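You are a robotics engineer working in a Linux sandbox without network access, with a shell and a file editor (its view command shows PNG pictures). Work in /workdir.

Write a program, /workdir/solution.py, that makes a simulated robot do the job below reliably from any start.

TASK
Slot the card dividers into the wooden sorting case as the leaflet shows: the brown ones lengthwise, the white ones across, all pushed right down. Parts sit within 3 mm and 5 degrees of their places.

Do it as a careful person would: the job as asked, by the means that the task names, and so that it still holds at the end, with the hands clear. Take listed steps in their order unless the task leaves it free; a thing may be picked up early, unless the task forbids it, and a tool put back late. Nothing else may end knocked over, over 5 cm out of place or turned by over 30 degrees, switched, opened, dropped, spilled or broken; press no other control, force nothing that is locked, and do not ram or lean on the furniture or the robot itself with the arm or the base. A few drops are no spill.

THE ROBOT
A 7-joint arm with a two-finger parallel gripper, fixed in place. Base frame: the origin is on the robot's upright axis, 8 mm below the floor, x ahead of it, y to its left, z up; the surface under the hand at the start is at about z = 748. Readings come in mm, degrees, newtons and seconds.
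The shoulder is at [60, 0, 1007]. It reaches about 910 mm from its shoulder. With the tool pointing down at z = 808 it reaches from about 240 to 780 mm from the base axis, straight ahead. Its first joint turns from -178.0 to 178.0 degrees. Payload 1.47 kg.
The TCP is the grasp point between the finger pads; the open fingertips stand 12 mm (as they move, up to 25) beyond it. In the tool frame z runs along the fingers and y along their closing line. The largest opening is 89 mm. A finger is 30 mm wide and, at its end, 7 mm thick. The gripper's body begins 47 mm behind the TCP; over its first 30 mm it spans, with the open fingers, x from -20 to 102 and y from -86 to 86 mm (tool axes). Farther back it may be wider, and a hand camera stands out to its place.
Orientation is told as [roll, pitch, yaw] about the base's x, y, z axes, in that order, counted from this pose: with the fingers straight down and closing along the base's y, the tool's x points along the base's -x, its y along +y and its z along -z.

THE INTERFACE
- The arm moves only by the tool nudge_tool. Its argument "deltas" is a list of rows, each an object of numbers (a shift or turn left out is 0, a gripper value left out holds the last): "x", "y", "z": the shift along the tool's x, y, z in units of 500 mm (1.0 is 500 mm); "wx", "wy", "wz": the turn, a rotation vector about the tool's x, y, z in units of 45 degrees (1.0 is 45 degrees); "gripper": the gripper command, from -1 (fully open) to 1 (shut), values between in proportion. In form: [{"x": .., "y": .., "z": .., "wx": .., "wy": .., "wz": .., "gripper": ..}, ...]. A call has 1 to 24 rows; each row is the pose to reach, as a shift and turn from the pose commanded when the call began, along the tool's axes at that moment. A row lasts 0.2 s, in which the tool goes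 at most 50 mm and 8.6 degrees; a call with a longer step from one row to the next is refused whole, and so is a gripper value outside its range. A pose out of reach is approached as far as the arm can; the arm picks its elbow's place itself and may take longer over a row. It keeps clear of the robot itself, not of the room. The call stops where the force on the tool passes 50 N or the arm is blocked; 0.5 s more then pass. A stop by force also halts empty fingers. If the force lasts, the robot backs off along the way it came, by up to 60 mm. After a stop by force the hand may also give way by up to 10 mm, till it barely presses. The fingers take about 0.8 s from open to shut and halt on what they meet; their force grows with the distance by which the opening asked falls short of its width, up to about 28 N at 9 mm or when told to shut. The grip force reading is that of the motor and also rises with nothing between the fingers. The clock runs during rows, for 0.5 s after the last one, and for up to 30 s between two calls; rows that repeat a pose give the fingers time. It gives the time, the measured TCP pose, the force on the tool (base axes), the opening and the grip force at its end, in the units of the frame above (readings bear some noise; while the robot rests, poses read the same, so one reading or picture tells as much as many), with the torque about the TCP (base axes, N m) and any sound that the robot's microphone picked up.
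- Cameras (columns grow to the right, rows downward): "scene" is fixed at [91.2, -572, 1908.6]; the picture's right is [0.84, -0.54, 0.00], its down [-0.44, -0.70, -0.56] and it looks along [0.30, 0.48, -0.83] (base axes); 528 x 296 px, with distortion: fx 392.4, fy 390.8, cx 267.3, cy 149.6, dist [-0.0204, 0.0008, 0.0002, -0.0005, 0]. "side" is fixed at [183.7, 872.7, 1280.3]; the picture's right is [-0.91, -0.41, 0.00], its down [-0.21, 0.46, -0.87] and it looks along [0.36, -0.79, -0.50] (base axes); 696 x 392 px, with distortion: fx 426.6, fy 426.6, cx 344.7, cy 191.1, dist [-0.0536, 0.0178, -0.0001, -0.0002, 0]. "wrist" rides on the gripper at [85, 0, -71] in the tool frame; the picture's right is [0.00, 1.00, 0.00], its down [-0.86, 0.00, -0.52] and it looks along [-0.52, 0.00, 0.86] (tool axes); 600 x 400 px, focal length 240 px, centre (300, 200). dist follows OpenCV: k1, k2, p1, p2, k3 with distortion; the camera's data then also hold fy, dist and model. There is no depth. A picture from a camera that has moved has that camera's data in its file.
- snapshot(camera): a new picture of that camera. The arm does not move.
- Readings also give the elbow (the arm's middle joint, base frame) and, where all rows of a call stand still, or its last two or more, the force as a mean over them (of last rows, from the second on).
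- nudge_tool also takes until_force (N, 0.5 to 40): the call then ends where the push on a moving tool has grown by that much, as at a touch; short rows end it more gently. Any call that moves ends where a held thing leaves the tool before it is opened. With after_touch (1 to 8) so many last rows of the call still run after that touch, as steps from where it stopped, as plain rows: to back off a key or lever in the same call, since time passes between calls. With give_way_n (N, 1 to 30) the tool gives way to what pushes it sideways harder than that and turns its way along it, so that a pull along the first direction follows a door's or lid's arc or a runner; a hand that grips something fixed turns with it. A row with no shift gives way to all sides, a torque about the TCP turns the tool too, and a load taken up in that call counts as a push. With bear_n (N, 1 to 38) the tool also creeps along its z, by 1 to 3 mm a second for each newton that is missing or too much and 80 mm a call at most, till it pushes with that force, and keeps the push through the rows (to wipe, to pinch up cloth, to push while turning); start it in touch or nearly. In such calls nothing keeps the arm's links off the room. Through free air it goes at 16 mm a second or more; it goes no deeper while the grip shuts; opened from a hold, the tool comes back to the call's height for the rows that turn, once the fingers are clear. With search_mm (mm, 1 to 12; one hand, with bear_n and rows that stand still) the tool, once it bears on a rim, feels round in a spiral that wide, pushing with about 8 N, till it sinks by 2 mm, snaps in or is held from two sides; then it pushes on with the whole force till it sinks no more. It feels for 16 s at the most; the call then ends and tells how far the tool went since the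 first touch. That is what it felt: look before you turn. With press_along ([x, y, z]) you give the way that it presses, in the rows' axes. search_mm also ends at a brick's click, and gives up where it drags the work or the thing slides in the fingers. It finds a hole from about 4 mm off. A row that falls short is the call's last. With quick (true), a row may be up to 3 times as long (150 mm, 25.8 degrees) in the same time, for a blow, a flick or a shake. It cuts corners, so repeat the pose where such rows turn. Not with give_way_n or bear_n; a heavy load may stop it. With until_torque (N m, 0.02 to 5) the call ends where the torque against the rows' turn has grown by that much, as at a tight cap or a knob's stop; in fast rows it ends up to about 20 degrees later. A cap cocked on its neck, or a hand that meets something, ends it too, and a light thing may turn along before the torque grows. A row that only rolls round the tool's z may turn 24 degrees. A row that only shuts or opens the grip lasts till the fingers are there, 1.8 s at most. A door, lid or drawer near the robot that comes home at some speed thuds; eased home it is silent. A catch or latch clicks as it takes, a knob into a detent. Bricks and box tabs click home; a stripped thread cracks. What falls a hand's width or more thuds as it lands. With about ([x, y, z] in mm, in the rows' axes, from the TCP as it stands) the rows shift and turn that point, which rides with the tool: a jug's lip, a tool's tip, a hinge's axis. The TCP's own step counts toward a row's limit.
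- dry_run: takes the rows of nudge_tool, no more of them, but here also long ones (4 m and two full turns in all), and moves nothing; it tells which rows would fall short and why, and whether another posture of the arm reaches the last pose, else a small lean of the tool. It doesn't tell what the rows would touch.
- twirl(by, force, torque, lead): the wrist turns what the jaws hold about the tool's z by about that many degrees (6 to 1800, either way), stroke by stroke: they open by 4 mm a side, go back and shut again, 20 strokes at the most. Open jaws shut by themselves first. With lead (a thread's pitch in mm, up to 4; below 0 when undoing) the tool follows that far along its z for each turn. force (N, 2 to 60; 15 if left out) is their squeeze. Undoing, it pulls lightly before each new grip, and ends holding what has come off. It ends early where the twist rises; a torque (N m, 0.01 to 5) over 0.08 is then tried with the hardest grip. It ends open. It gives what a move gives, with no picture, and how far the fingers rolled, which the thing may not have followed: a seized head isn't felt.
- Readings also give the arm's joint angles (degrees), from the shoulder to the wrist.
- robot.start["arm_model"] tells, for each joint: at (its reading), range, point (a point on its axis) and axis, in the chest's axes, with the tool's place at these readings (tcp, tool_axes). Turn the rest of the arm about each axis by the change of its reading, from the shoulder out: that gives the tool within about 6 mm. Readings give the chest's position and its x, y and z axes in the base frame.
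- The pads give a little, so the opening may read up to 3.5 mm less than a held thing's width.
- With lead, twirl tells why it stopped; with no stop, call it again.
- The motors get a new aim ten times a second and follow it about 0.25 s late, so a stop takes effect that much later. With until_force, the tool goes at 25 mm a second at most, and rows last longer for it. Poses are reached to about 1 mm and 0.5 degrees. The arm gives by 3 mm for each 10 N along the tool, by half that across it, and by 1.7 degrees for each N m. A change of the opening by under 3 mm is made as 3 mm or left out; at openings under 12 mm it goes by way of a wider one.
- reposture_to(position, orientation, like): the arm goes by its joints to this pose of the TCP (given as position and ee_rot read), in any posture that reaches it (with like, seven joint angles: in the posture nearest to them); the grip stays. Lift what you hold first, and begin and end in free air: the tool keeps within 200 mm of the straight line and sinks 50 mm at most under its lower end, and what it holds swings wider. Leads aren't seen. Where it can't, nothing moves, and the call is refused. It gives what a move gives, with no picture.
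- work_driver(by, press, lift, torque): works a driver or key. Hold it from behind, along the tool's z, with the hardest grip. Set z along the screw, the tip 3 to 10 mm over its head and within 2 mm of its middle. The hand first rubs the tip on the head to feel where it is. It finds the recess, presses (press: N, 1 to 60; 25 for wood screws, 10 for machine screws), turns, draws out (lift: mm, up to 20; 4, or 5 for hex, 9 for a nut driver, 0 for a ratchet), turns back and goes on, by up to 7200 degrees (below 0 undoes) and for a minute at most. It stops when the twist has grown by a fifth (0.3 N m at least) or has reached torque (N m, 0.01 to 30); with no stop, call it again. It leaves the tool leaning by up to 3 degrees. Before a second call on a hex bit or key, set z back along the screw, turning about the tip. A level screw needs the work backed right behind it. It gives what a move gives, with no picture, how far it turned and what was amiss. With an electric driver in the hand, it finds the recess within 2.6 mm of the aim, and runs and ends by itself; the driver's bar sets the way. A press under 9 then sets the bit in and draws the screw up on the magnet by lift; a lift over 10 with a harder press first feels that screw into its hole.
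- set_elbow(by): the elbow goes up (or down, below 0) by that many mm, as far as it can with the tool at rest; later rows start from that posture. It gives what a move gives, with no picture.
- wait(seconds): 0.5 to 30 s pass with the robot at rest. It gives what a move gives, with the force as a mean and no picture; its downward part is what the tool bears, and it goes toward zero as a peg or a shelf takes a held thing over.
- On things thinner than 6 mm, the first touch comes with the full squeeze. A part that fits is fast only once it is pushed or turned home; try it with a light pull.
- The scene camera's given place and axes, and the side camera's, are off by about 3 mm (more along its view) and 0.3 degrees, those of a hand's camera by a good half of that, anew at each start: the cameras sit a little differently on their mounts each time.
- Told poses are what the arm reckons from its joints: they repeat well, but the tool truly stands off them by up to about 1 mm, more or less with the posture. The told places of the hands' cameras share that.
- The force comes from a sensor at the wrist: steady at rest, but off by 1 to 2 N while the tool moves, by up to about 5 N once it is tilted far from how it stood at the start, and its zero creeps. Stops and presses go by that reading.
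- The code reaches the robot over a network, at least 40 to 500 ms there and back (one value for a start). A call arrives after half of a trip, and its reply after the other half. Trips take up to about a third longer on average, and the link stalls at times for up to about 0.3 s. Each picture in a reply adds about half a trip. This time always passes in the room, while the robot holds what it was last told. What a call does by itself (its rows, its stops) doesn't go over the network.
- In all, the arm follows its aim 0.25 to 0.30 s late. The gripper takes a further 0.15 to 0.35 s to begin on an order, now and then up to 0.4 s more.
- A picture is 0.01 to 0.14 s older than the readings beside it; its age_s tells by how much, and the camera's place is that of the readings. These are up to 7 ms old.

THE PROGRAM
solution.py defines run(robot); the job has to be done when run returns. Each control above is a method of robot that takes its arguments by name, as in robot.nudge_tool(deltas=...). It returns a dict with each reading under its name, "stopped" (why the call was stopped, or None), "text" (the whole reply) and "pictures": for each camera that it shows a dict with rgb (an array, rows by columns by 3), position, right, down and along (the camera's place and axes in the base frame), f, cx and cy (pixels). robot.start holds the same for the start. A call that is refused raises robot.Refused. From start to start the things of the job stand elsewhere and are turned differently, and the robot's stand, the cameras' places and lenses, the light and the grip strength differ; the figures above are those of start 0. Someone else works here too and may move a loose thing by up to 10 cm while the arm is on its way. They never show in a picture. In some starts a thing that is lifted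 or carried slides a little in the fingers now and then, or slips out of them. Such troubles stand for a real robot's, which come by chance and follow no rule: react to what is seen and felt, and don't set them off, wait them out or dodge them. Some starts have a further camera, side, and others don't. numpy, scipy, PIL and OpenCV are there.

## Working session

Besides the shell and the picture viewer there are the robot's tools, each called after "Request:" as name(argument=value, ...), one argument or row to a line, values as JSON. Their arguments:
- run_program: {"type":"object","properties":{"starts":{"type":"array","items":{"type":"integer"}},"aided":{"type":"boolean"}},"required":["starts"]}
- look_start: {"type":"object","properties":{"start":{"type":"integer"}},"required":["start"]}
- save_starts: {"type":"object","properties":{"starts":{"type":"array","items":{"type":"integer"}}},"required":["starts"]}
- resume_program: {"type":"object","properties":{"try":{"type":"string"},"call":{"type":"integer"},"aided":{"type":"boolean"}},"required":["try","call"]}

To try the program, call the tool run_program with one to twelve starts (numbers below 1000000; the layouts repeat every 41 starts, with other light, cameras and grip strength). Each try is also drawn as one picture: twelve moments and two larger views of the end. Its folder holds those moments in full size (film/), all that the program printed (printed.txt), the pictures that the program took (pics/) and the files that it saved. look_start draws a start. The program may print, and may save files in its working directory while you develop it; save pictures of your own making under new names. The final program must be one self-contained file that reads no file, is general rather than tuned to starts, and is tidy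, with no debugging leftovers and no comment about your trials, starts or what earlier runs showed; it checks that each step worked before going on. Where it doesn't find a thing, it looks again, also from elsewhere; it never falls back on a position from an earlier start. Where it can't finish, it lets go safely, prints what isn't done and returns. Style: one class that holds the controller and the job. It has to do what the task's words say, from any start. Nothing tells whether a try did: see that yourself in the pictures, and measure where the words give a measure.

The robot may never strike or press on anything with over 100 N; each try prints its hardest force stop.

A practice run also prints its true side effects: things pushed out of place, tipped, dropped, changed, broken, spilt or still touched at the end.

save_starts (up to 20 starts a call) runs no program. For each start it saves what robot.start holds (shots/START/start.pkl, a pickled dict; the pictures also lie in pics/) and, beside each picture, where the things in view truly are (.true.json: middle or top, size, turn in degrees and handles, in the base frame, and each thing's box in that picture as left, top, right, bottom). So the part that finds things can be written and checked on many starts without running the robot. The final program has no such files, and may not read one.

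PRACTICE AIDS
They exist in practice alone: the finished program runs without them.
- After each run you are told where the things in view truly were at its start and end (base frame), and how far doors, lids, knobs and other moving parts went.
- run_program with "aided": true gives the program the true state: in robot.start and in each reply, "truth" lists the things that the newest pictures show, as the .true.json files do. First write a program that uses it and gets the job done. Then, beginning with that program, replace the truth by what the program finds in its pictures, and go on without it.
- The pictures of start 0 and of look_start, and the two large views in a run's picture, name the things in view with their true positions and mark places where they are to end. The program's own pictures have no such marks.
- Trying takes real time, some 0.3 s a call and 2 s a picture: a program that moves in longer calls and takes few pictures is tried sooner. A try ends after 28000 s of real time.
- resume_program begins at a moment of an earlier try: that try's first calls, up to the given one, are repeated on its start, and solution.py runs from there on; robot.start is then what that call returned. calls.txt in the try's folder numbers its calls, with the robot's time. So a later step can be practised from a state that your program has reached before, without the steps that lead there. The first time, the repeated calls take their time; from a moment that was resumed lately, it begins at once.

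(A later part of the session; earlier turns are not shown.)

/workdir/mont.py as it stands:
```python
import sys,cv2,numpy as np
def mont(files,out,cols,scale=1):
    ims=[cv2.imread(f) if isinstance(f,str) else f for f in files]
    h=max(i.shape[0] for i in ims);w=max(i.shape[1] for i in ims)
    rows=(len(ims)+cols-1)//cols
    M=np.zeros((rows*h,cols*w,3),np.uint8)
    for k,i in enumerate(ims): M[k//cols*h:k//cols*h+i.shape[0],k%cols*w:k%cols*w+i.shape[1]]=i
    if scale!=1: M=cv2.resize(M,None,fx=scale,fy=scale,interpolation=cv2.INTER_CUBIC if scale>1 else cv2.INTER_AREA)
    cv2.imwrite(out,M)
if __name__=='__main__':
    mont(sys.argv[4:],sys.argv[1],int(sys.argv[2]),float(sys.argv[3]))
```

View /workdir/m1.png

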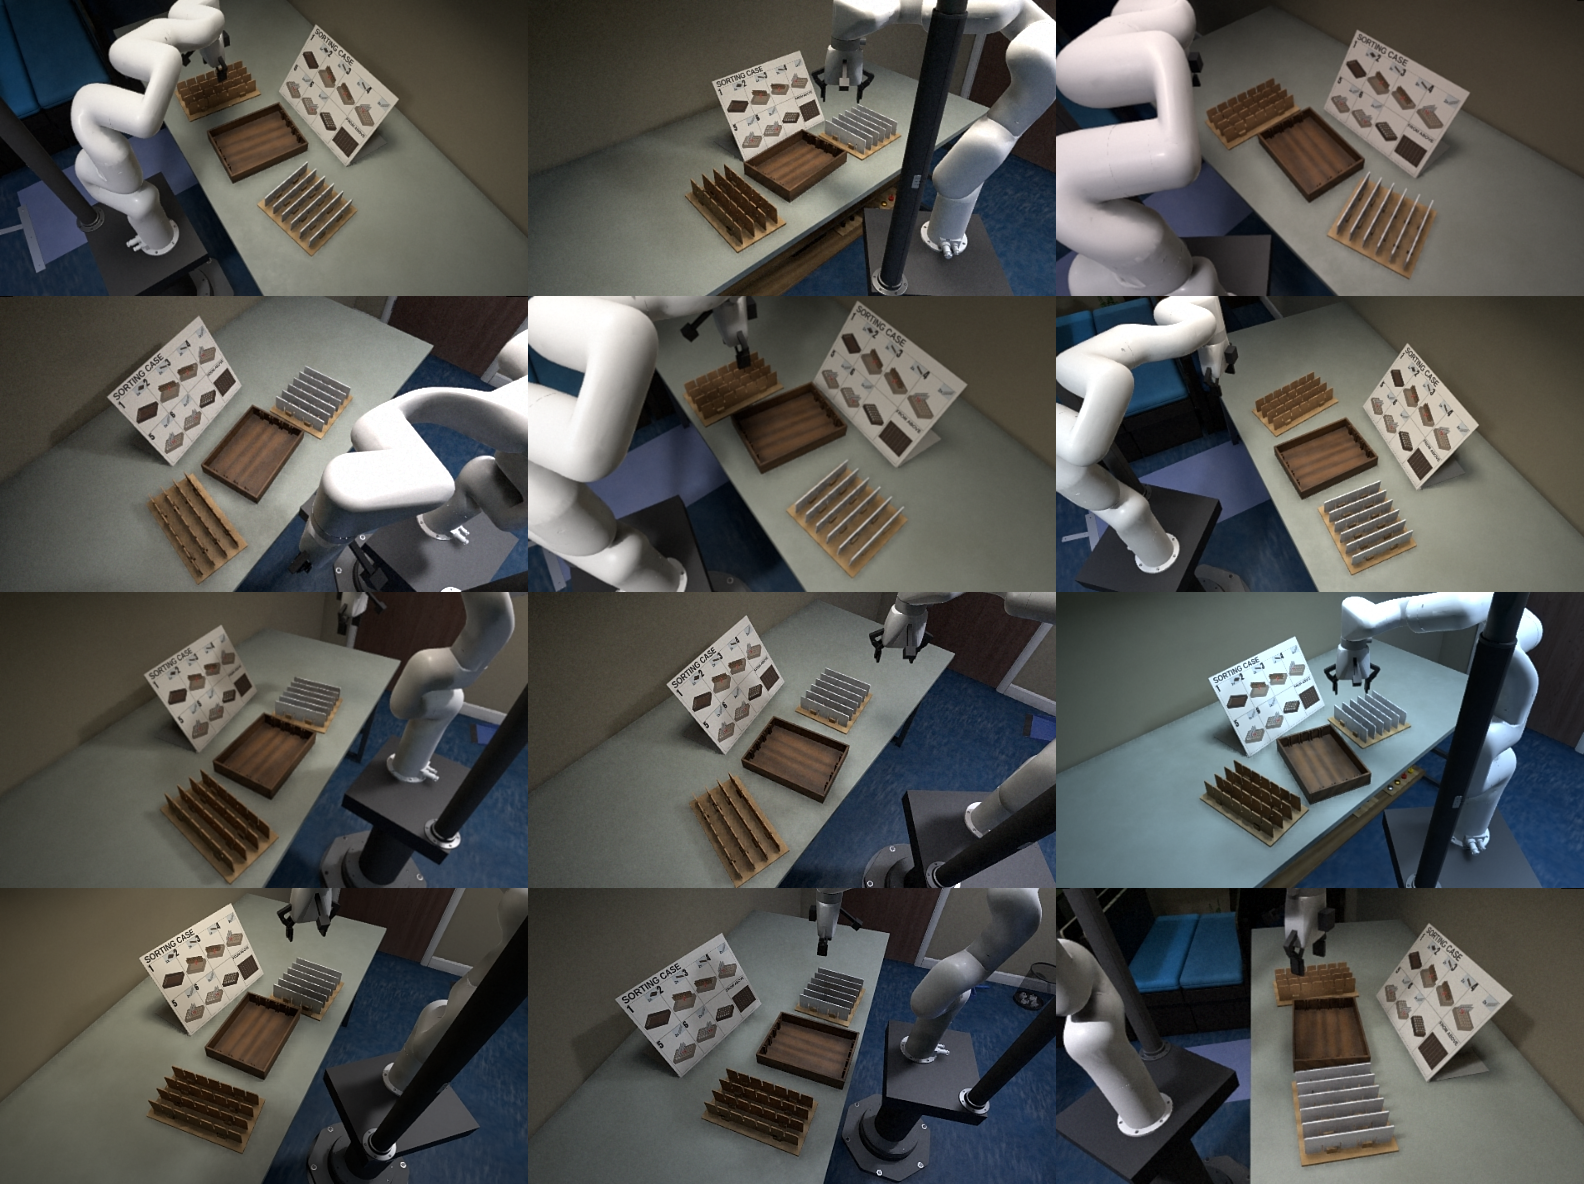

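View /workdir/m2.png

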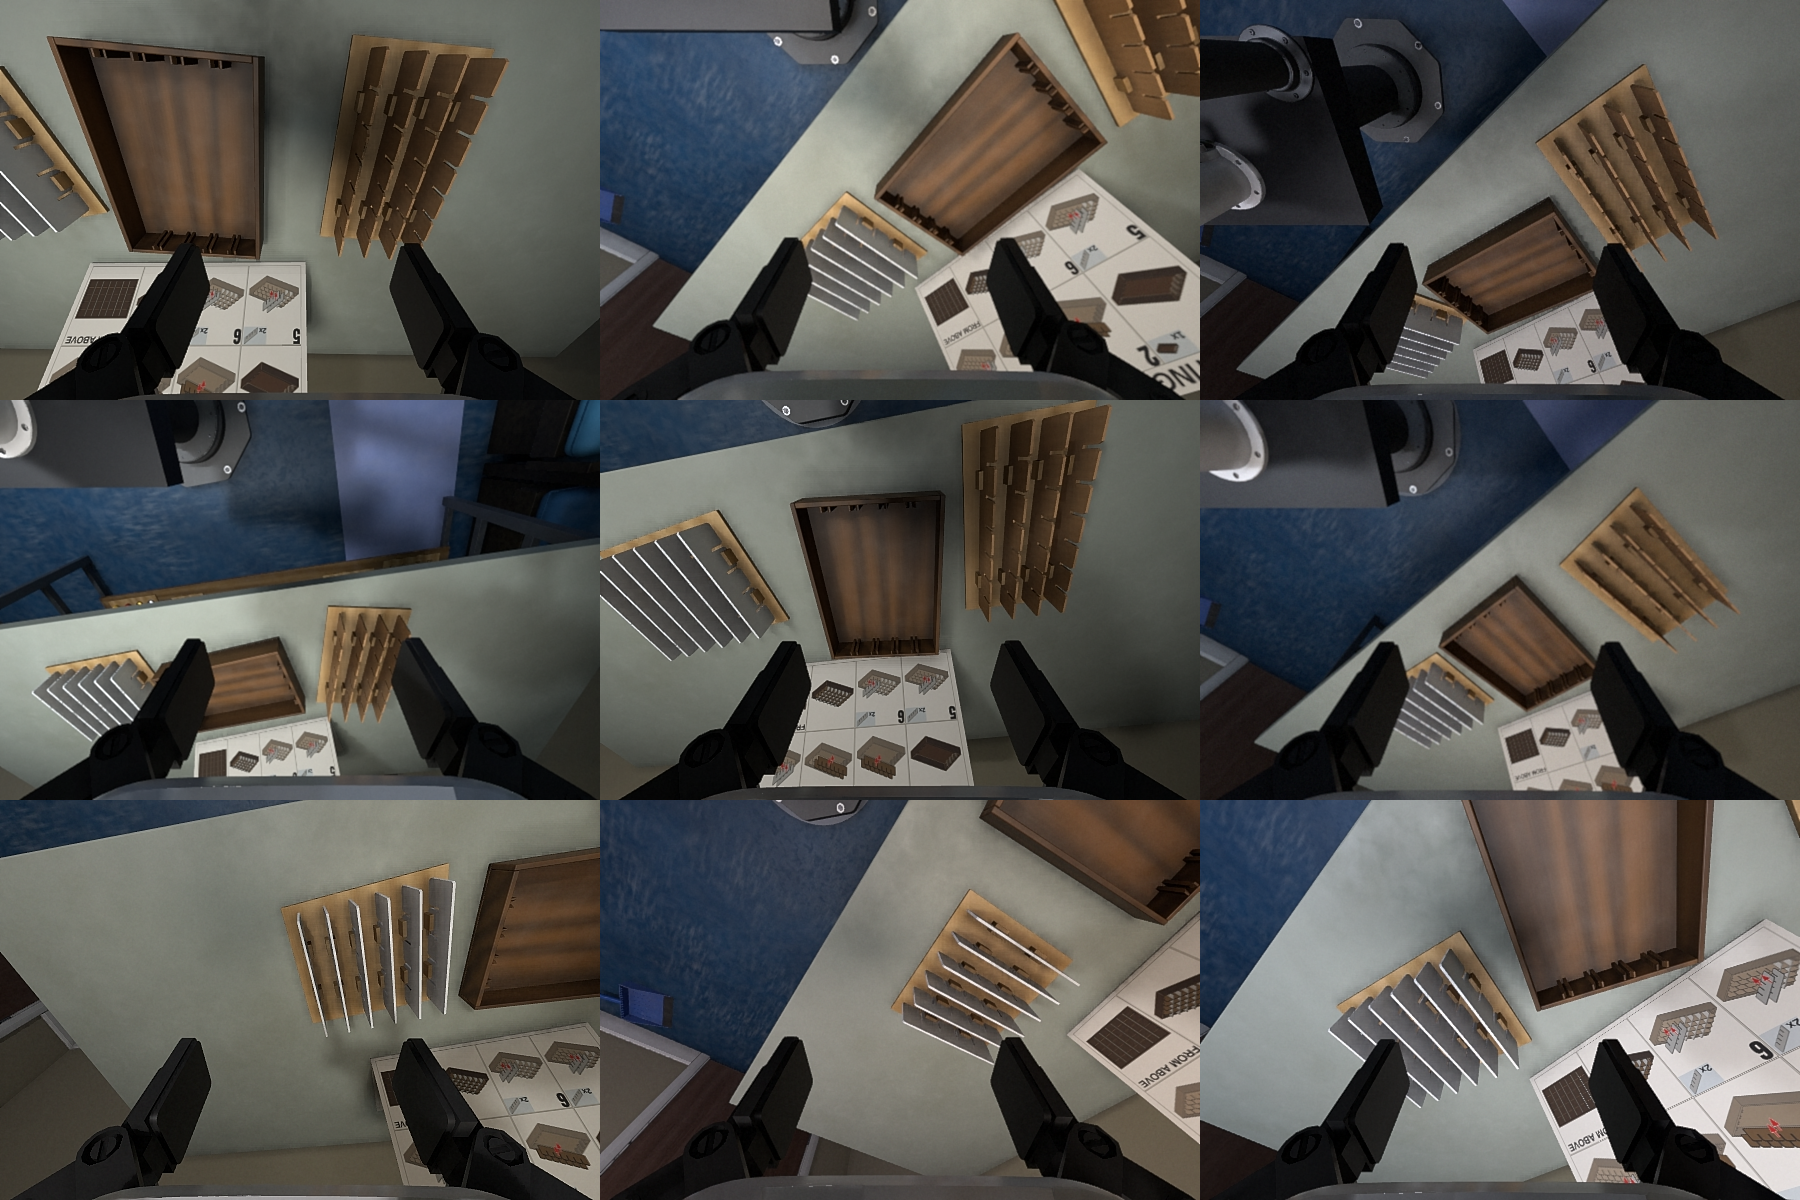

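```bash
cd /workdir; cat > base.py <<'E'
import numpy as np, pickle, time
from scipy.spatial.transform import Rotation as Rot
R0=np.diag([-1.,1,-1])
def rot(r,p,y): return Rot.from_euler('xyz',[r,p,y],degrees=True).as_matrix()@R0
class B:
    def __init__(s,robot):
        s.r=robot; s.last=robot.start; s.sync(); s.g=None; s.log=[]
    def sync(s):
        s.p=np.array(s.last['position'],float); s.R=rot(*s.last['ee_rot'])
    def rows(s,poses,g=None,**kw):
        rows=[]
        for p,R in poses:
            d=s.R.T@(p-s.p)/500; w=Rot.from_matrix(s.R.T@R).as_rotvec(degrees=True)/45
            row=dict(zip(('x','y','z','wx','wy','wz'),map(float,[*d,*w])))
            if g is not None: row['gripper']=float(g)
            rows.append(row)
        s.last=s.r.nudge_tool(deltas=rows,**kw)
        s.p,s.R=np.array(poses[-1][0],float),poses[-1][1]
        if s.last['stopped']: print('STOP',s.last['stopped']); s.sync()
        return s.last
    def go(s,p,R=None,g=None,step=40,**kw):
        p=np.array(p,float); R=s.R if R is None else R
        w=Rot.from_matrix(s.R.T@R).as_rotvec()
        n=max(1,int(np.ceil(max(np.linalg.norm(p-s.p)/step,np.degrees(np.linalg.norm(w))/8))))
        P=[(s.p+(p-s.p)*k/n,s.R@Rot.from_rotvec(w*k/n).as_matrix()) for k in range(1,n+1)]
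        for i in range(0,n,24):
            r=s.rows(P[i:i+24],g,**kw)
            if r['stopped']: break
        return r
    def show(s,tag=''):
        l=s.last
        print(tag,'t',l['time_s'],'cmd',s.p.round(1),'pos',l['position'],l['ee_rot'],'F',l['force'],'T',l['wrist_torque'],'gap',l['finger_gap'],l['grasp_force'],l['stopped'])
    def snap(s,tag,cam='wrist'):
        r=s.r.snapshot(camera=cam); s.log.append((tag,r,s.last['position'],s.last['ee_rot'],s.last['finger_gap']))
        pickle.dump(s.log,open('log.pkl','wb')); return r
E
cat base.py > solution.py; cat >> solution.py <<'E'
def run(robot):
    b=B(robot)
    print(robot.start.get('truth'))
    r=b.go([560,93,1030],rot(0,-25,0)); print(r['text']); print(r.keys(), r['pictures'].keys())
    r=b.snap('leaf0'); print(r['text'], r.keys())
    for y in (200,93,-15):
        b.go([700,y,1010],rot(0,-25,0)); b.show(); b.snap('leaf')
        b.go([670,y,910],rot(0,-25,0)); b.show(); b.snap('leaf')
    b.go([520,130,950],rot(0,0,-5)); b.show(); b.snap('case')
    b.go([560,125,860],rot(0,0,-5)); b.show(); b.snap('case')
    b.go([660,116,830],rot(0,0,-5)); b.show(); b.snap('case')
    b.go([450,135,830],rot(0,0,-5)); b.show(); b.snap('case')
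    b.go([500,130,900],rot(0,0,85)); b.show(); b.snap('case')
    b.go([495,300,870],rot(0,0,85)); b.show(); b.snap('long')
    b.go([495,370,850],rot(0,0,85)); b.show(); b.snap('long')
    b.go([520,425,900],rot(0,0,-5)); b.show(); b.snap('long')
    b.go([520,-170,900],rot(0,0,11)); b.show(); b.snap('short')
    b.go([475,-20,870],rot(0,0,-79)); b.show(); b.snap('short')
    b.go([485,-75,850],rot(0,0,-79)); b.show(); b.snap('short')
    b.go([485,-75,900],rot(0,0,0))
    for g in (0,.5,.6,.7,.8,.9,1):
        r=b.go(b.p,g=g); b.show(g); b.snap('grip')
    print(r['text'])
E
```

```text
(no output)
```

Request:
run_program(
  starts=[0],
  aided=true,
)

```text
start 0: the program ran to its end; ended at 53 s after 51 calls; force stops 0; side effects: none; picture: runs/003_start0/film.png
truly, at the start (base frame, mm): wooden sorting case middle [501.0, 130.0, 773.0], turned -5.0 degrees; long divider middle [504.0, 484.0, 787.0], turned -5.0 degrees; long divider middle [500.0, 445.0, 787.0], turned -5.0 degrees; long divider middle [497.0, 405.0, 787.0], turned -5.0 degrees; long divider middle [494.0, 365.0, 787.0], turned -5.0 degrees; short divider middle [486.0, -79.0, 787.0], turned 11.0 degrees; short divider middle [494.0, -116.0, 787.0], turned 11.0 degrees; short divider middle [501.0, -153.0, 787.0], turned 11.0 degrees; short divider middle [509.0, -190.0, 787.0], turned 11.0 degrees; short divider middle [516.0, -228.0, 787.0], turned 11.0 degrees; short divider middle [524.0, -265.0, 787.0], turned 11.0 degrees; long divider rack middle [499.0, 425.0, 762.0], turned -95.0 degrees; divider leaflet middle [805.0, 93.0, 881.0], turned -90.0 degrees
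truly, at the end (base frame, mm): wooden sorting case middle [501.0, 130.0, 773.0], turned -5.0 degrees; long divider middle [504.0, 484.0, 787.0], turned -5.0 degrees; long divider middle [500.0, 445.0, 787.0], turned -5.0 degrees; long divider middle [497.0, 405.0, 787.0], turned -5.0 degrees; long divider middle [494.0, 365.0, 787.0], turned -5.0 degrees; short divider middle [486.0, -79.0, 787.0], turned 11.0 degrees; short divider middle [494.0, -116.0, 787.0], turned 11.0 degrees; short divider middle [501.0, -153.0, 787.0], turned 11.0 degrees; short divider middle [509.0, -190.0, 787.0], turned 11.0 degrees; short divider middle [516.0, -228.0, 787.0], turned 11.0 degrees; short divider middle [524.0, -265.0, 787.0], turned 11.0 degrees; short divider rack middle [505.0, -172.0, 762.0], turned -79.0 degrees; divider leaflet middle [805.0, 93.0, 881.0], turned -90.0 degrees
.0, 0.1, -5.1] F [0.1, 0.2, -0.1] T [-0.03, 0.0, 0.0] gap 88.8 0.0 None
 t 20.2 cmd [450. 135. 830.] pos [449.9, 134.7, 830.5] [0.0, -0.1, -5.1] F [0.3, 0.2, 0.1] T [-0.03, 0.04, 0.0] gap 88.8 0.0 None
 t 24.0 cmd [500. 130. 900.] pos [487.8, 131.1, 883.9] [-0.1, 0.0, 64.2] F [0.1, -0.1, 0.0] T [0.02, 0.01, 0.0] gap 88.8 0.1 None
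 t 25.8 cmd [495. 300. 870.] pos [543.3, 292.8, 853.1] [0.0, 0.2, 64.2] F [0.5, -0.2, 0.5] T [0.03, 0.07, 0.0] gap 88.8 0.1 None
 t 26.9 cmd [495. 370. 850.] pos [568.7, 356.3, 834.0] [0.0, 0.1, 64.1] F [0.6, -0.3, 0.0] T [0.0, 0.06, 0.0] gap 88.8 0.1 None
 t 30.1 cmd [520. 425. 900.] pos [610.6, 400.6, 883.6] [0.0, 0.2, -25.9] F [0.4, -0.3, -0.1] T [0.03, 0.05, -0.01] gap 88.8 0.0 None
 t 34.6 cmd [ 520. -170.  900.] pos [401.8, -155.8, 884.6] [0.0, -0.1, -9.8] F [0.0, -0.1, 0.1] T [0.02, 0.0, -0.02] gap 88.8 0.1 None
 t 38.6 cmd [475. -20. 870.] pos [412.2, -0.2, 853.9] [-0.2, -0.2, -99.5] F [0.2, -0.1, 0.1] T [0.02, 0.02, -0.01] gap 88.8 0.0 None
 t 39.9 cmd [485. -75. 850.] pos [401.8, -55.3, 834.4] [-0.2, -0.1, -99.5] F [0.2, -0.2, -0.2] T [0.02, 0.02, 0.0] gap 88.8 0.1 None
0 t 44.2 cmd [485. -75. 900.] pos [401.8, -56.0, 883.9] [0.2, -0.2, -20.6] F [0.3, 0.0, -0.3] T [0.0, 0.04, -0.01] gap 44.0 0.0 None
0.5 t 45.6 cmd [485. -75. 900.] pos [401.8, -56.0, 883.9] [0.2, -0.2, -20.6] F [0.3, 0.0, -0.1] T [0.0, 0.04, -0.01] gap 22.0 0.1 None
0.6 t 46.7 cmd [485. -75. 900.] pos [401.8, -56.0, 883.9] [0.2, -0.2, -20.6] F [0.1, -0.1, 0.0] T [0.01, 0.02, -0.01] gap 18.0 0.1 None
0.7 t 48.1 cmd [485. -75. 900.] pos [401.8, -56.0, 883.9] [0.2, -0.2, -20.6] F [0.2, 0.0, 0.0] T [-0.01, 0.02, 0.0] gap 13.2 0.1 None
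0.8 t 49.5 cmd [485. -75. 900.] pos [401.8, -56.0, 883.9] [0.2, -0.2, -20.6] F [0.4, 0.0, -0.2] T [0.0, 0.05, 0.0] gap 8.4 0.0 None
0.9 t 51.0 cmd [485. -75. 900.] pos [401.8, -56.0, 883.9] [0.2, -0.2, -20.6] F [0.3, 0.0, 0.0] T [0.0, 0.05, 0.0] gap 4.8 0.0 None
1 t 52.4 cmd [485. -75. 900.] pos [401.8, -56.0, 883.9] [0.2, -0.2, -20.6] F [0.2, 0.2, 0.1] T [-0.03, 0.03, 0.0] gap 0.0 22.7 None
time_s: 52.4
position: [401.8, -56.0, 883.9]
ee_rot: [0.2, -0.2, -20.6]
force: [0.2, 0.2, 0.1]
mean force: [0.22, 0.03, -0.04]
wrist_torque: [-0.03, 0.03, 0.0]
finger_gap: 0.0
grasp_force: 22.7
joint angles: [-94.9, 96.3, 113.9, 141.5, -74.9, 109.4, -111.6]
elbow: [83.0, -297.0, 995.9]
joints allow a turn about the tool's z of: [330.0, -60.0]
chest position: [0.0, 0.1, 1007.0]
chest axes: [[1.0, 0.0, 0.0], [0.0, 1.0, 0.0], [0.0, 0.0, 1.0]]
```

```bash
cd /workdir; ls runs/003_start0 runs/003_start0/pics; cut -c1-400 runs/003_start0/printed.txt | head -50; head -20 runs/003_start0/calls.txt | cut -c1-200
```

```text
runs/003_start0:
calls.txt
film
film.png
log.pkl
pics
printed.txt
solution.py

runs/003_start0/pics:
000_scene.json
000_scene.png
000_side.json
000_side.png
000_wrist.json
000_wrist.png
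002_wrist.json
002_wrist.png
004_wrist.json
004_wrist.png
007_wrist.json
007_wrist.png
009_wrist.json
009_wrist.png
011_wrist.json
011_wrist.png
014_wrist.json
014_wrist.png
016_wrist.json
016_wrist.png
018_wrist.json
018_wrist.png
021_wrist.json
021_wrist.png
023_wrist.json
023_wrist.png
025_wrist.json
025_wrist.png
028_wrist.json
028_wrist.png
030_wrist.json
030_wrist.png
032_wrist.json
032_wrist.png
035_wrist.json
035_wrist.png
037_wrist.json
037_wrist.png
040_wrist.json
040_wrist.png
042_wrist.json
042_wrist.png
046_wrist.json
046_wrist.png
048_wrist.json
048_wrist.png
050_wrist.json
050_wrist.png
052_wrist.json
052_wrist.png
055_wrist.json
055_wrist.png
057_wrist.json
057_wrist.png
059_wrist.json
059_wrist.png
[{'name': 'wooden sorting case', 'centre': [501.0, 130.0, 773.0], 'size': [294.0, 214.0, 50.0], 'yaw': -5.0, 'tilt': 0, 'foot_top_z': [748.0, 798.0]}, {'name': 'long divider', 'centre': [504.0, 484.0, 787.0], 'size': [278.0, 3.0, 62.0], 'yaw': -5.0, 'tilt': 0, 'foot_top_z': [756.0, 818.0]}, {'name': 'long divider', 'centre': [500.0, 445.0, 787.0], 'size': [278.0, 3.0, 62.0], 'yaw': -5.0, 'tilt': 0
time_s: 1.8
position: [559.6, 93.1, 1029.6]
ee_rot: [-0.1, -24.8, 0.3]
force: [-0.4, -0.6, -0.6]
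wrist_torque: [0.08, -0.09, 0.02]
finger_gap: 88.8
grasp_force: 0.0
joint angles: [22.0, -11.0, -9.4, 127.0, -10.8, 40.1, -161.0]
elbow: [57.9, -10.0, 1303.8]
joints allow a turn about the tool's z of: [360.0, -20.0]
chest position: [0.0, 0.1, 1007.0]
chest axes: [[1.0, 0.0, 0.0], [0.0, 1.0, 0.0], [0.0, 0.0, 1.0]]
dict_keys(['stopped', 'text', 'time_s', 'position', 'ee_rot', 'force', 'wrist_torque', 'finger_gap', 'grasp_force', 'joint angles', 'elbow', "joints allow a turn about the tool's z of", 'chest position', 'chest axes', 'truth', 'pictures']) dict_keys([])
taken dict_keys(['stopped', 'text', 'taken', 'truth', 'pictures'])
 t 4.3 cmd [ 700.  200. 1010.] pos [699.3, 199.5, 1010.4] [-0.1, -24.9, 0.1] F [-0.5, -0.3, -0.7] T [0.03, -0.11, 0.0] gap 88.8 0.1 None
 t 5.8 cmd [670. 200. 910.] pos [670.1, 199.5, 910.5] [-0.1, -24.9, 0.1] F [-0.3, -0.4, -0.6] T [0.07, -0.08, 0.02] gap 88.8 0.1 None
 t 8.1 cmd [ 700.   93. 1010.] pos [699.6, 93.8, 1009.7] [-0.1, -24.8, 0.2] F [-0.4, -0.4, -0.7] T [0.05, -0.09, 0.01] gap 88.8 0.1 None
 t 9.5 cmd [670.  93. 910.] pos [669.5, 93.9, 909.8] [-0.1, -24.9, 0.2] F [-0.5, -0.3, -0.6] T [0.03, -0.09, 0.01] gap 88.8 0.2 None
 t 11.2 cmd [ 700.  -15. 1010.] pos [699.4, -14.9, 1010.2] [-0.1, -24.9, 0.1] F [-0.6, -0.8, -0.6] T [0.09, -0.11, 0.04] gap 88.8 0.2 None
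 t 12.5 cmd [670. -15. 910.] pos [669.8, -14.2, 910.0] [-0.1, -25.0, 0.1] F [-0.5, -0.6, -0.7] T [0.07, -0.1, 0.04] gap 88.8 0.0 None
 t 14.6 cmd [520. 130. 950.] pos [519.4, 130.6, 949.8] [-0.1, -0.1, -5.1] F [0.2, -0.1, 0.4] T [0.01, 0.03, -0.01] gap 88.8 0.1 None
 t 16.8 cmd [560. 125. 860.] pos [559.6, 125.3, 860.7] [0.0, -0.1, -5.1] F [0.1, -0.1, 0.0] T [0.01, 0.01, -0.01] gap 88.8 0.1 None
 t 18.1 cmd [660. 116. 830.] pos [659.9, 115.9, 830.2] [0.0, 0.1, -5.1] F [0.1, 0.2, -0.1] T [-0.03, 0.0, 0.0] gap 88.8 0.0 None
 t 20.2 cmd [450. 135. 830.] pos [449.9, 134.7, 830.5] [0.0, -0.1, -5.1] F [0.3, 0.2, 0.1] T [-0.03, 0.04, 0.0] gap 88.8 0.0 None
 t 24.0 cmd [500. 130. 900.] pos [487.8, 131.1, 883.9] [-0.1, 0.0, 64.2] F [0.1, -0.1, 0.0] T [0.02, 0.01, 0.0] gap 88.8 0.1 None
 t 25.8 cmd [495. 300. 870.] pos [543.3, 292.8, 853.1] [0.0, 0.2, 64.2] F [0.5, -0.2, 0.5] T [0.03, 0.07, 0.0] gap 88.8 0.1 None
 t 26.9 cmd [495. 370. 850.] pos [568.7, 356.3, 834.0] [0.0, 0.1, 64.1] F [0.6, -0.3, 0.0] T [0.0, 0.06, 0.0] gap 88.8 0.1 None
 t 30.1 cmd [520. 425. 900.] pos [610.6, 400.6, 883.6] [0.0, 0.2, -25.9] F [0.4, -0.3, -0.1] T [0.03, 0.05, -0.01] gap 88.8 0.0 None
 t 34.6 cmd [ 520. -170.  900.] pos [401.8, -155.8, 884.6] [0.0, -0.1, -9.8] F [0.0, -0.1, 0.1] T [0.02, 0.0, -0.02] gap 88.8 0.1 None
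 t 38.6 cmd [475. -20. 870.] pos [412.2, -0.2, 853.9] [-0.2, -0.2, -99.5] F [0.2, -0.1, 0.1] T [0.02, 0.02, -0.01] gap 88.8 0.0 None
 t 39.9 cmd [485. -75. 850.] pos [401.8, -55.3, 834.4] [-0.2, -0.1, -99.5] F [0.2, -0.2, -0.2] T [0.02, 0.02, 0.0] gap 88.8 0.1 None
0 t 44.2 cmd [485. -75. 900.] pos [401.8, -56.0, 883.9] [0.2, -0.2, -20.6] F [0.3, 0.0, -0.3] T [0.0, 0.04, -0.01] gap 44.0 0.0 None
0.5 t 45.6 cmd [485. -75. 900.] pos [401.8, -56.0, 883.9] [0.2, -0.2, -20.6] F [0.3, 0.0, -0.1] T [0.0, 0.04, -0.01] gap 22.0 0.1 None
0.6 t 46.7 cmd [485. -75. 900.] pos [401.8, -56.0, 883.9] [0.2, -0.2, -20.6] F [0.1, -0.1, 0.0] T [0.01, 0.02, -0.01] gap 18.0 0.1 None
0.7 t 48.1 cmd [485. -75. 900.] pos [401.8, -56.0, 883.9] [0.2, -0.2, -20.6] F [0.2, 0.0, 0.0] T [-0.01, 0.02, 0.0] gap 13.2 0.1 None
0.8 t 49.5 cmd [485. -75. 900.] pos [401.8, -56.0, 883.9] [0.2, -0.2, -20.6] F [0.4, 0.0, -0.2] T [0.0, 0.05, 0.0] gap 8.4 0.0 None
0.9 t 51.0 cmd [485. -75. 900.] pos [401.8, -56.0, 883.9] [0.2, -0.2, -20.6] F [0.3, 0.0, 0.0] T [0.0, 0.05, 0.0] gap 4.8 0.0 None
1 t 52.4 cmd [485. -75. 900.] pos [401.8, -56.0, 883.9] [0.2, -0.2, -20.6] F [0.2, 0.2, 0.1] T [-0.03, 0.03, 0.0] gap 0.0 22.7 None
time_s: 52.4
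position: [401.8, -56.0, 883.9]
ee_rot: [0.2, -0.2, -20.6]
force: [0.2, 0.2, 0.1]
mean force: [0.22, 0.03, -0.04]
wrist_torque: [-0.03, 0.03, 0.0]
finger_gap: 0.0
grasp_force: 22.7
joint angles: [-94.9, 96.3, 113.9, 141.5, -74.9, 109.4, -111.6]
elbow: [83.0, -297.0, 995.9]
joints allow a turn about the tool's z of: [330.0, -60.0]
1 1.8 s nudge_tool
2 1.9 s snapshot
3 4.3 s nudge_tool
4 4.4 s snapshot
5 5.8 s nudge_tool
6 5.9 s snapshot
7 8.1 s nudge_tool
8 8.2 s snapshot
9 9.5 s nudge_tool
10 9.6 s snapshot
11 11.2 s nudge_tool
12 11.3 s snapshot
13 12.5 s nudge_tool
14 12.6 s snapshot
15 14.6 s nudge_tool
16 14.7 s snapshot
17 16.8 s nudge_tool
18 16.9 s snapshot
19 18.1 s nudge_tool
20 18.2 s snapshot
```

View /workdir/runs/003_start0/film.png

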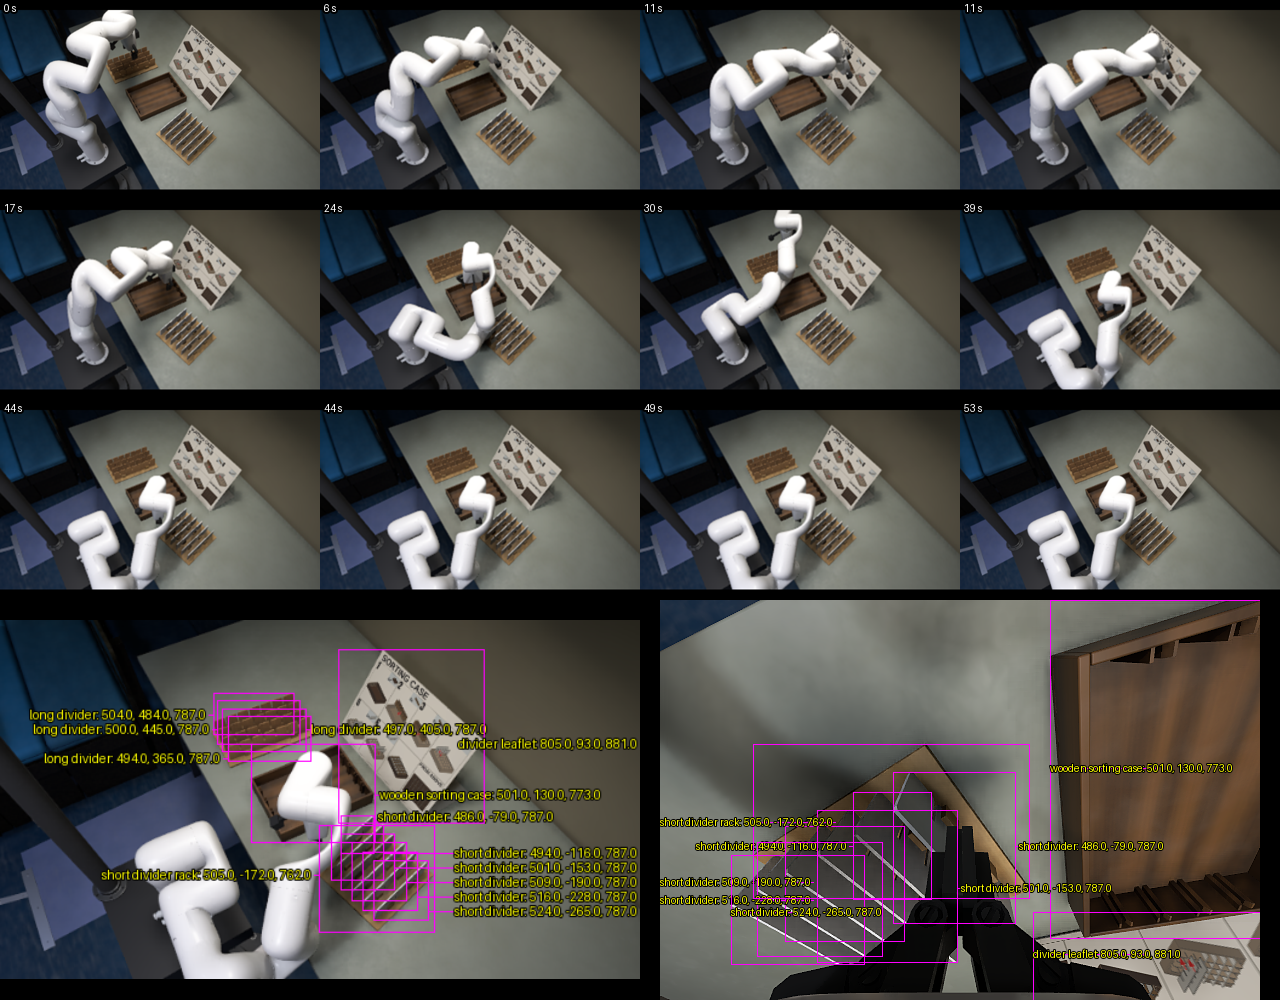

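```bash
cd /workdir; python3 -c "
import pickle,cv2,numpy as np
from mont import mont
L=pickle.load(open('runs/003_start0/log.pkl','rb'))
I=[l[1]['pictures']['wrist']['rgb'][...,::-1] for l in L]
mont([i[::-1,::-1] for i in [I[1],I[3],I[5],I[2],I[4],I[6]]],'m1.png',3)
mont(I[7:11],'m2.png',2,1.6)
"
```

```text
(no output)
```

View /workdir/m1.png

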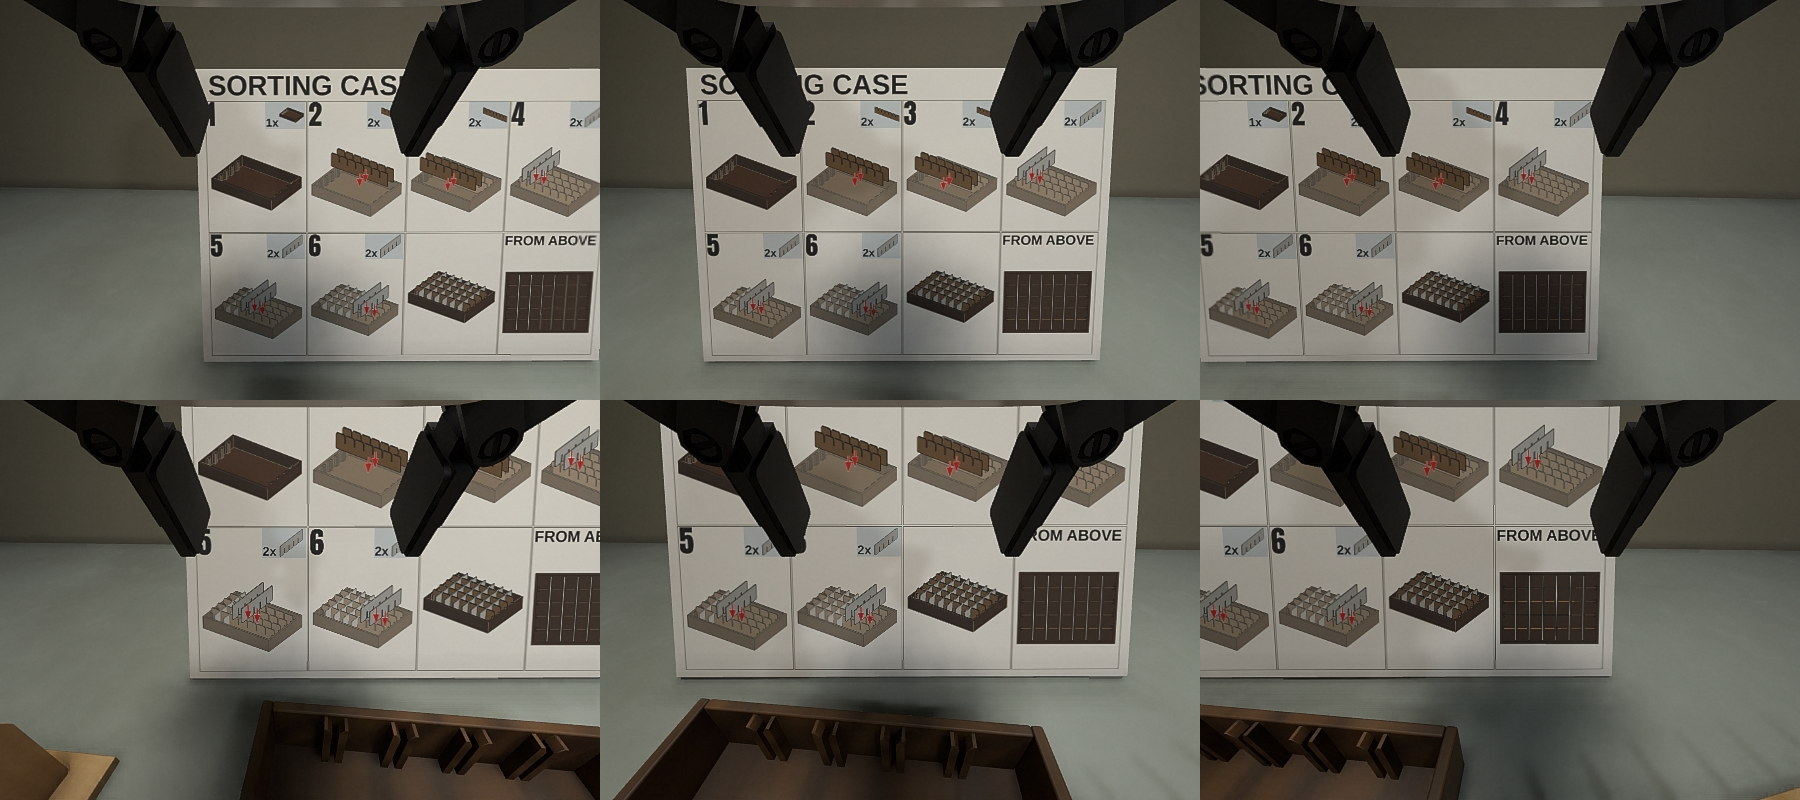

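View /workdir/m2.png

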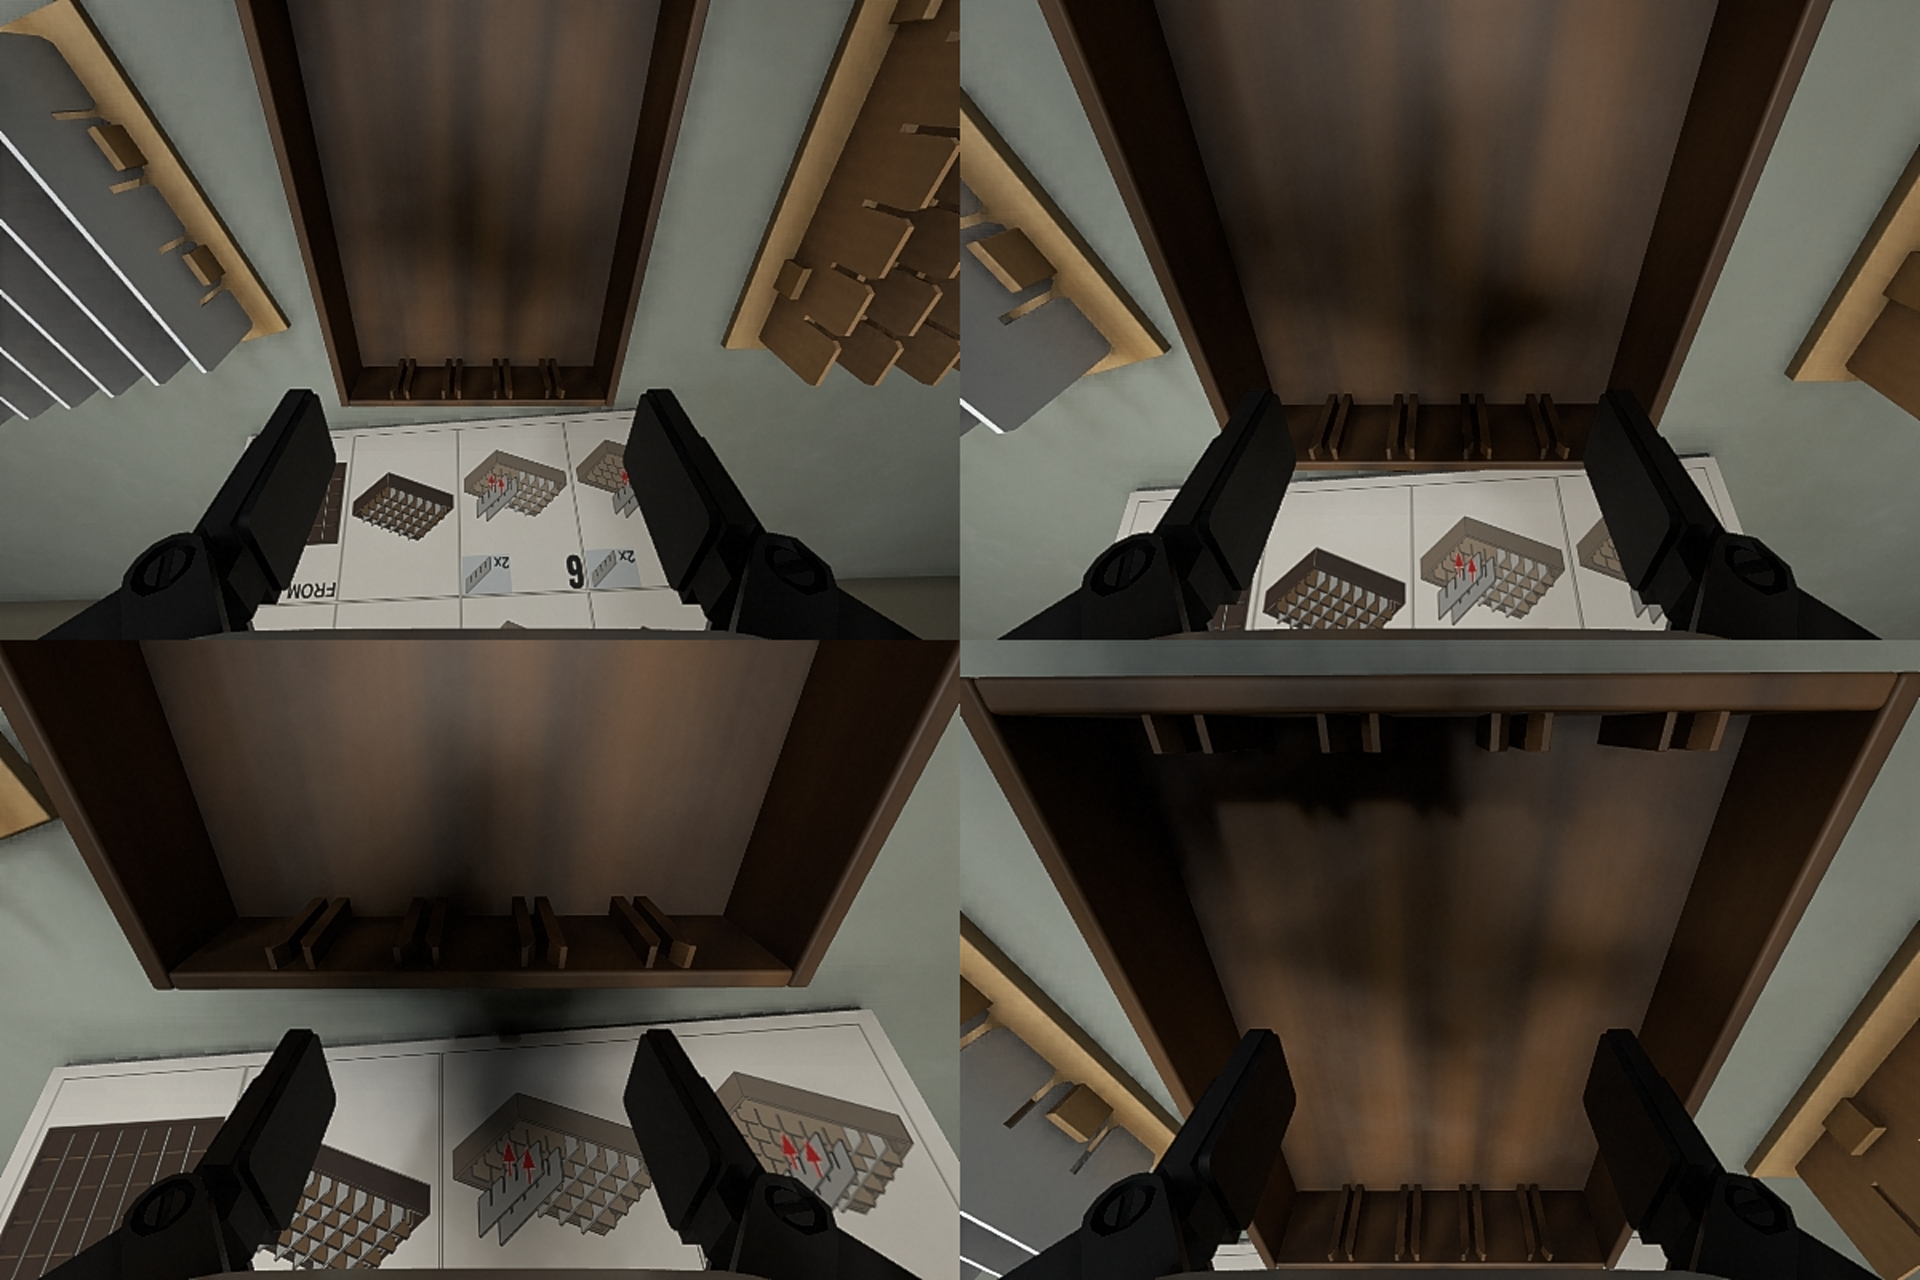

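```bash
cd /workdir; cat base.py > solution.py; cat >> solution.py <<'E'
def ax(y): 
    y=np.radians(y); return np.array([np.cos(y),np.sin(y),0]),np.array([-np.sin(y),np.cos(y),0])
def run(robot):
    b=B(robot); Z=np.array([0,0,1.])
    u,v=ax(-5); L=np.array([504,484,818.])
    b.go(L+v*20+Z*80,rot(0,-25,-95)); b.show(); b.snap('long')
    b.go(L+v*10+Z*35+u*80,rot(0,-20,-95)); b.show(); b.snap('long')
    b.go(L+v*10+Z*35-u*80,rot(0,-20,-95)); b.show(); b.snap('long')
    b.go(L-v*140+Z*60,rot(0,0,-95)); b.show(); b.snap('long')
    b.go([495,50,860],rot(0,0,-95)); b.show(); b.snap('case')
    u2,v2=ax(11); S=np.array([486,-79,818.])
    b.go(S+v2*10+Z*40,rot(0,-20,-79)); b.show(); b.snap('short')
    b.go(S-v2*150+Z*80,rot(0,0,-79)); b.show(); b.snap('short')
    # long pick
    L=np.array([494,365,818.]); C=np.array([501,130,818.])
    b.go(L+Z*80,rot(0,0,-5),g=0.5); b.show(); b.snap('pre')
    b.go(L+Z*35); b.show(); b.snap('pre')
    b.go(L,step=10); b.show()
    b.go(L,g=1); b.show('shut'); b.snap('shut')
    b.go(L+Z*30,step=8); b.show()
    b.go(L+Z*90); b.show(); b.snap('held')
    P=C+v*60
    b.go(P+Z*90); b.go(P+Z*55); b.show(); b.snap('over')
    for z in range(48,-10,-4):
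        r=b.go(P+Z*z,until_force=8); b.show(z)
        if r['stopped']: print(r['text']); break
    b.snap('in')
    b.go(b.p,g=.6); b.show(); b.go(P+Z*80); b.snap('after')
    b.go(S+Z*80,rot(0,0,-90),g=0.5)
    b.go(S+Z*80,rot(0,0,-169),g=0.5); b.show(); b.snap('pre')
    b.go(S+Z*35); b.go(S,step=10); b.show()
    b.go(S,g=1); b.show('shut'); b.snap('shut')
    b.go(S+Z*30,step=8); b.show()
    b.go(S+Z*90); b.show(); b.snap('held')
    P=C-u*100
    b.go(P+Z*90,rot(0,0,-95)); b.go(P+Z*70); b.show(); b.snap('over')
    for z in range(62,-10,-4):
        r=b.go(P+Z*z,until_force=8); b.show(z)
        if r['stopped']: print(r['text']); break
    b.snap('in')
    b.go(b.p,g=.6); b.show(); b.go(P+Z*80); b.snap('after')
E
```

```text
(no output)
```

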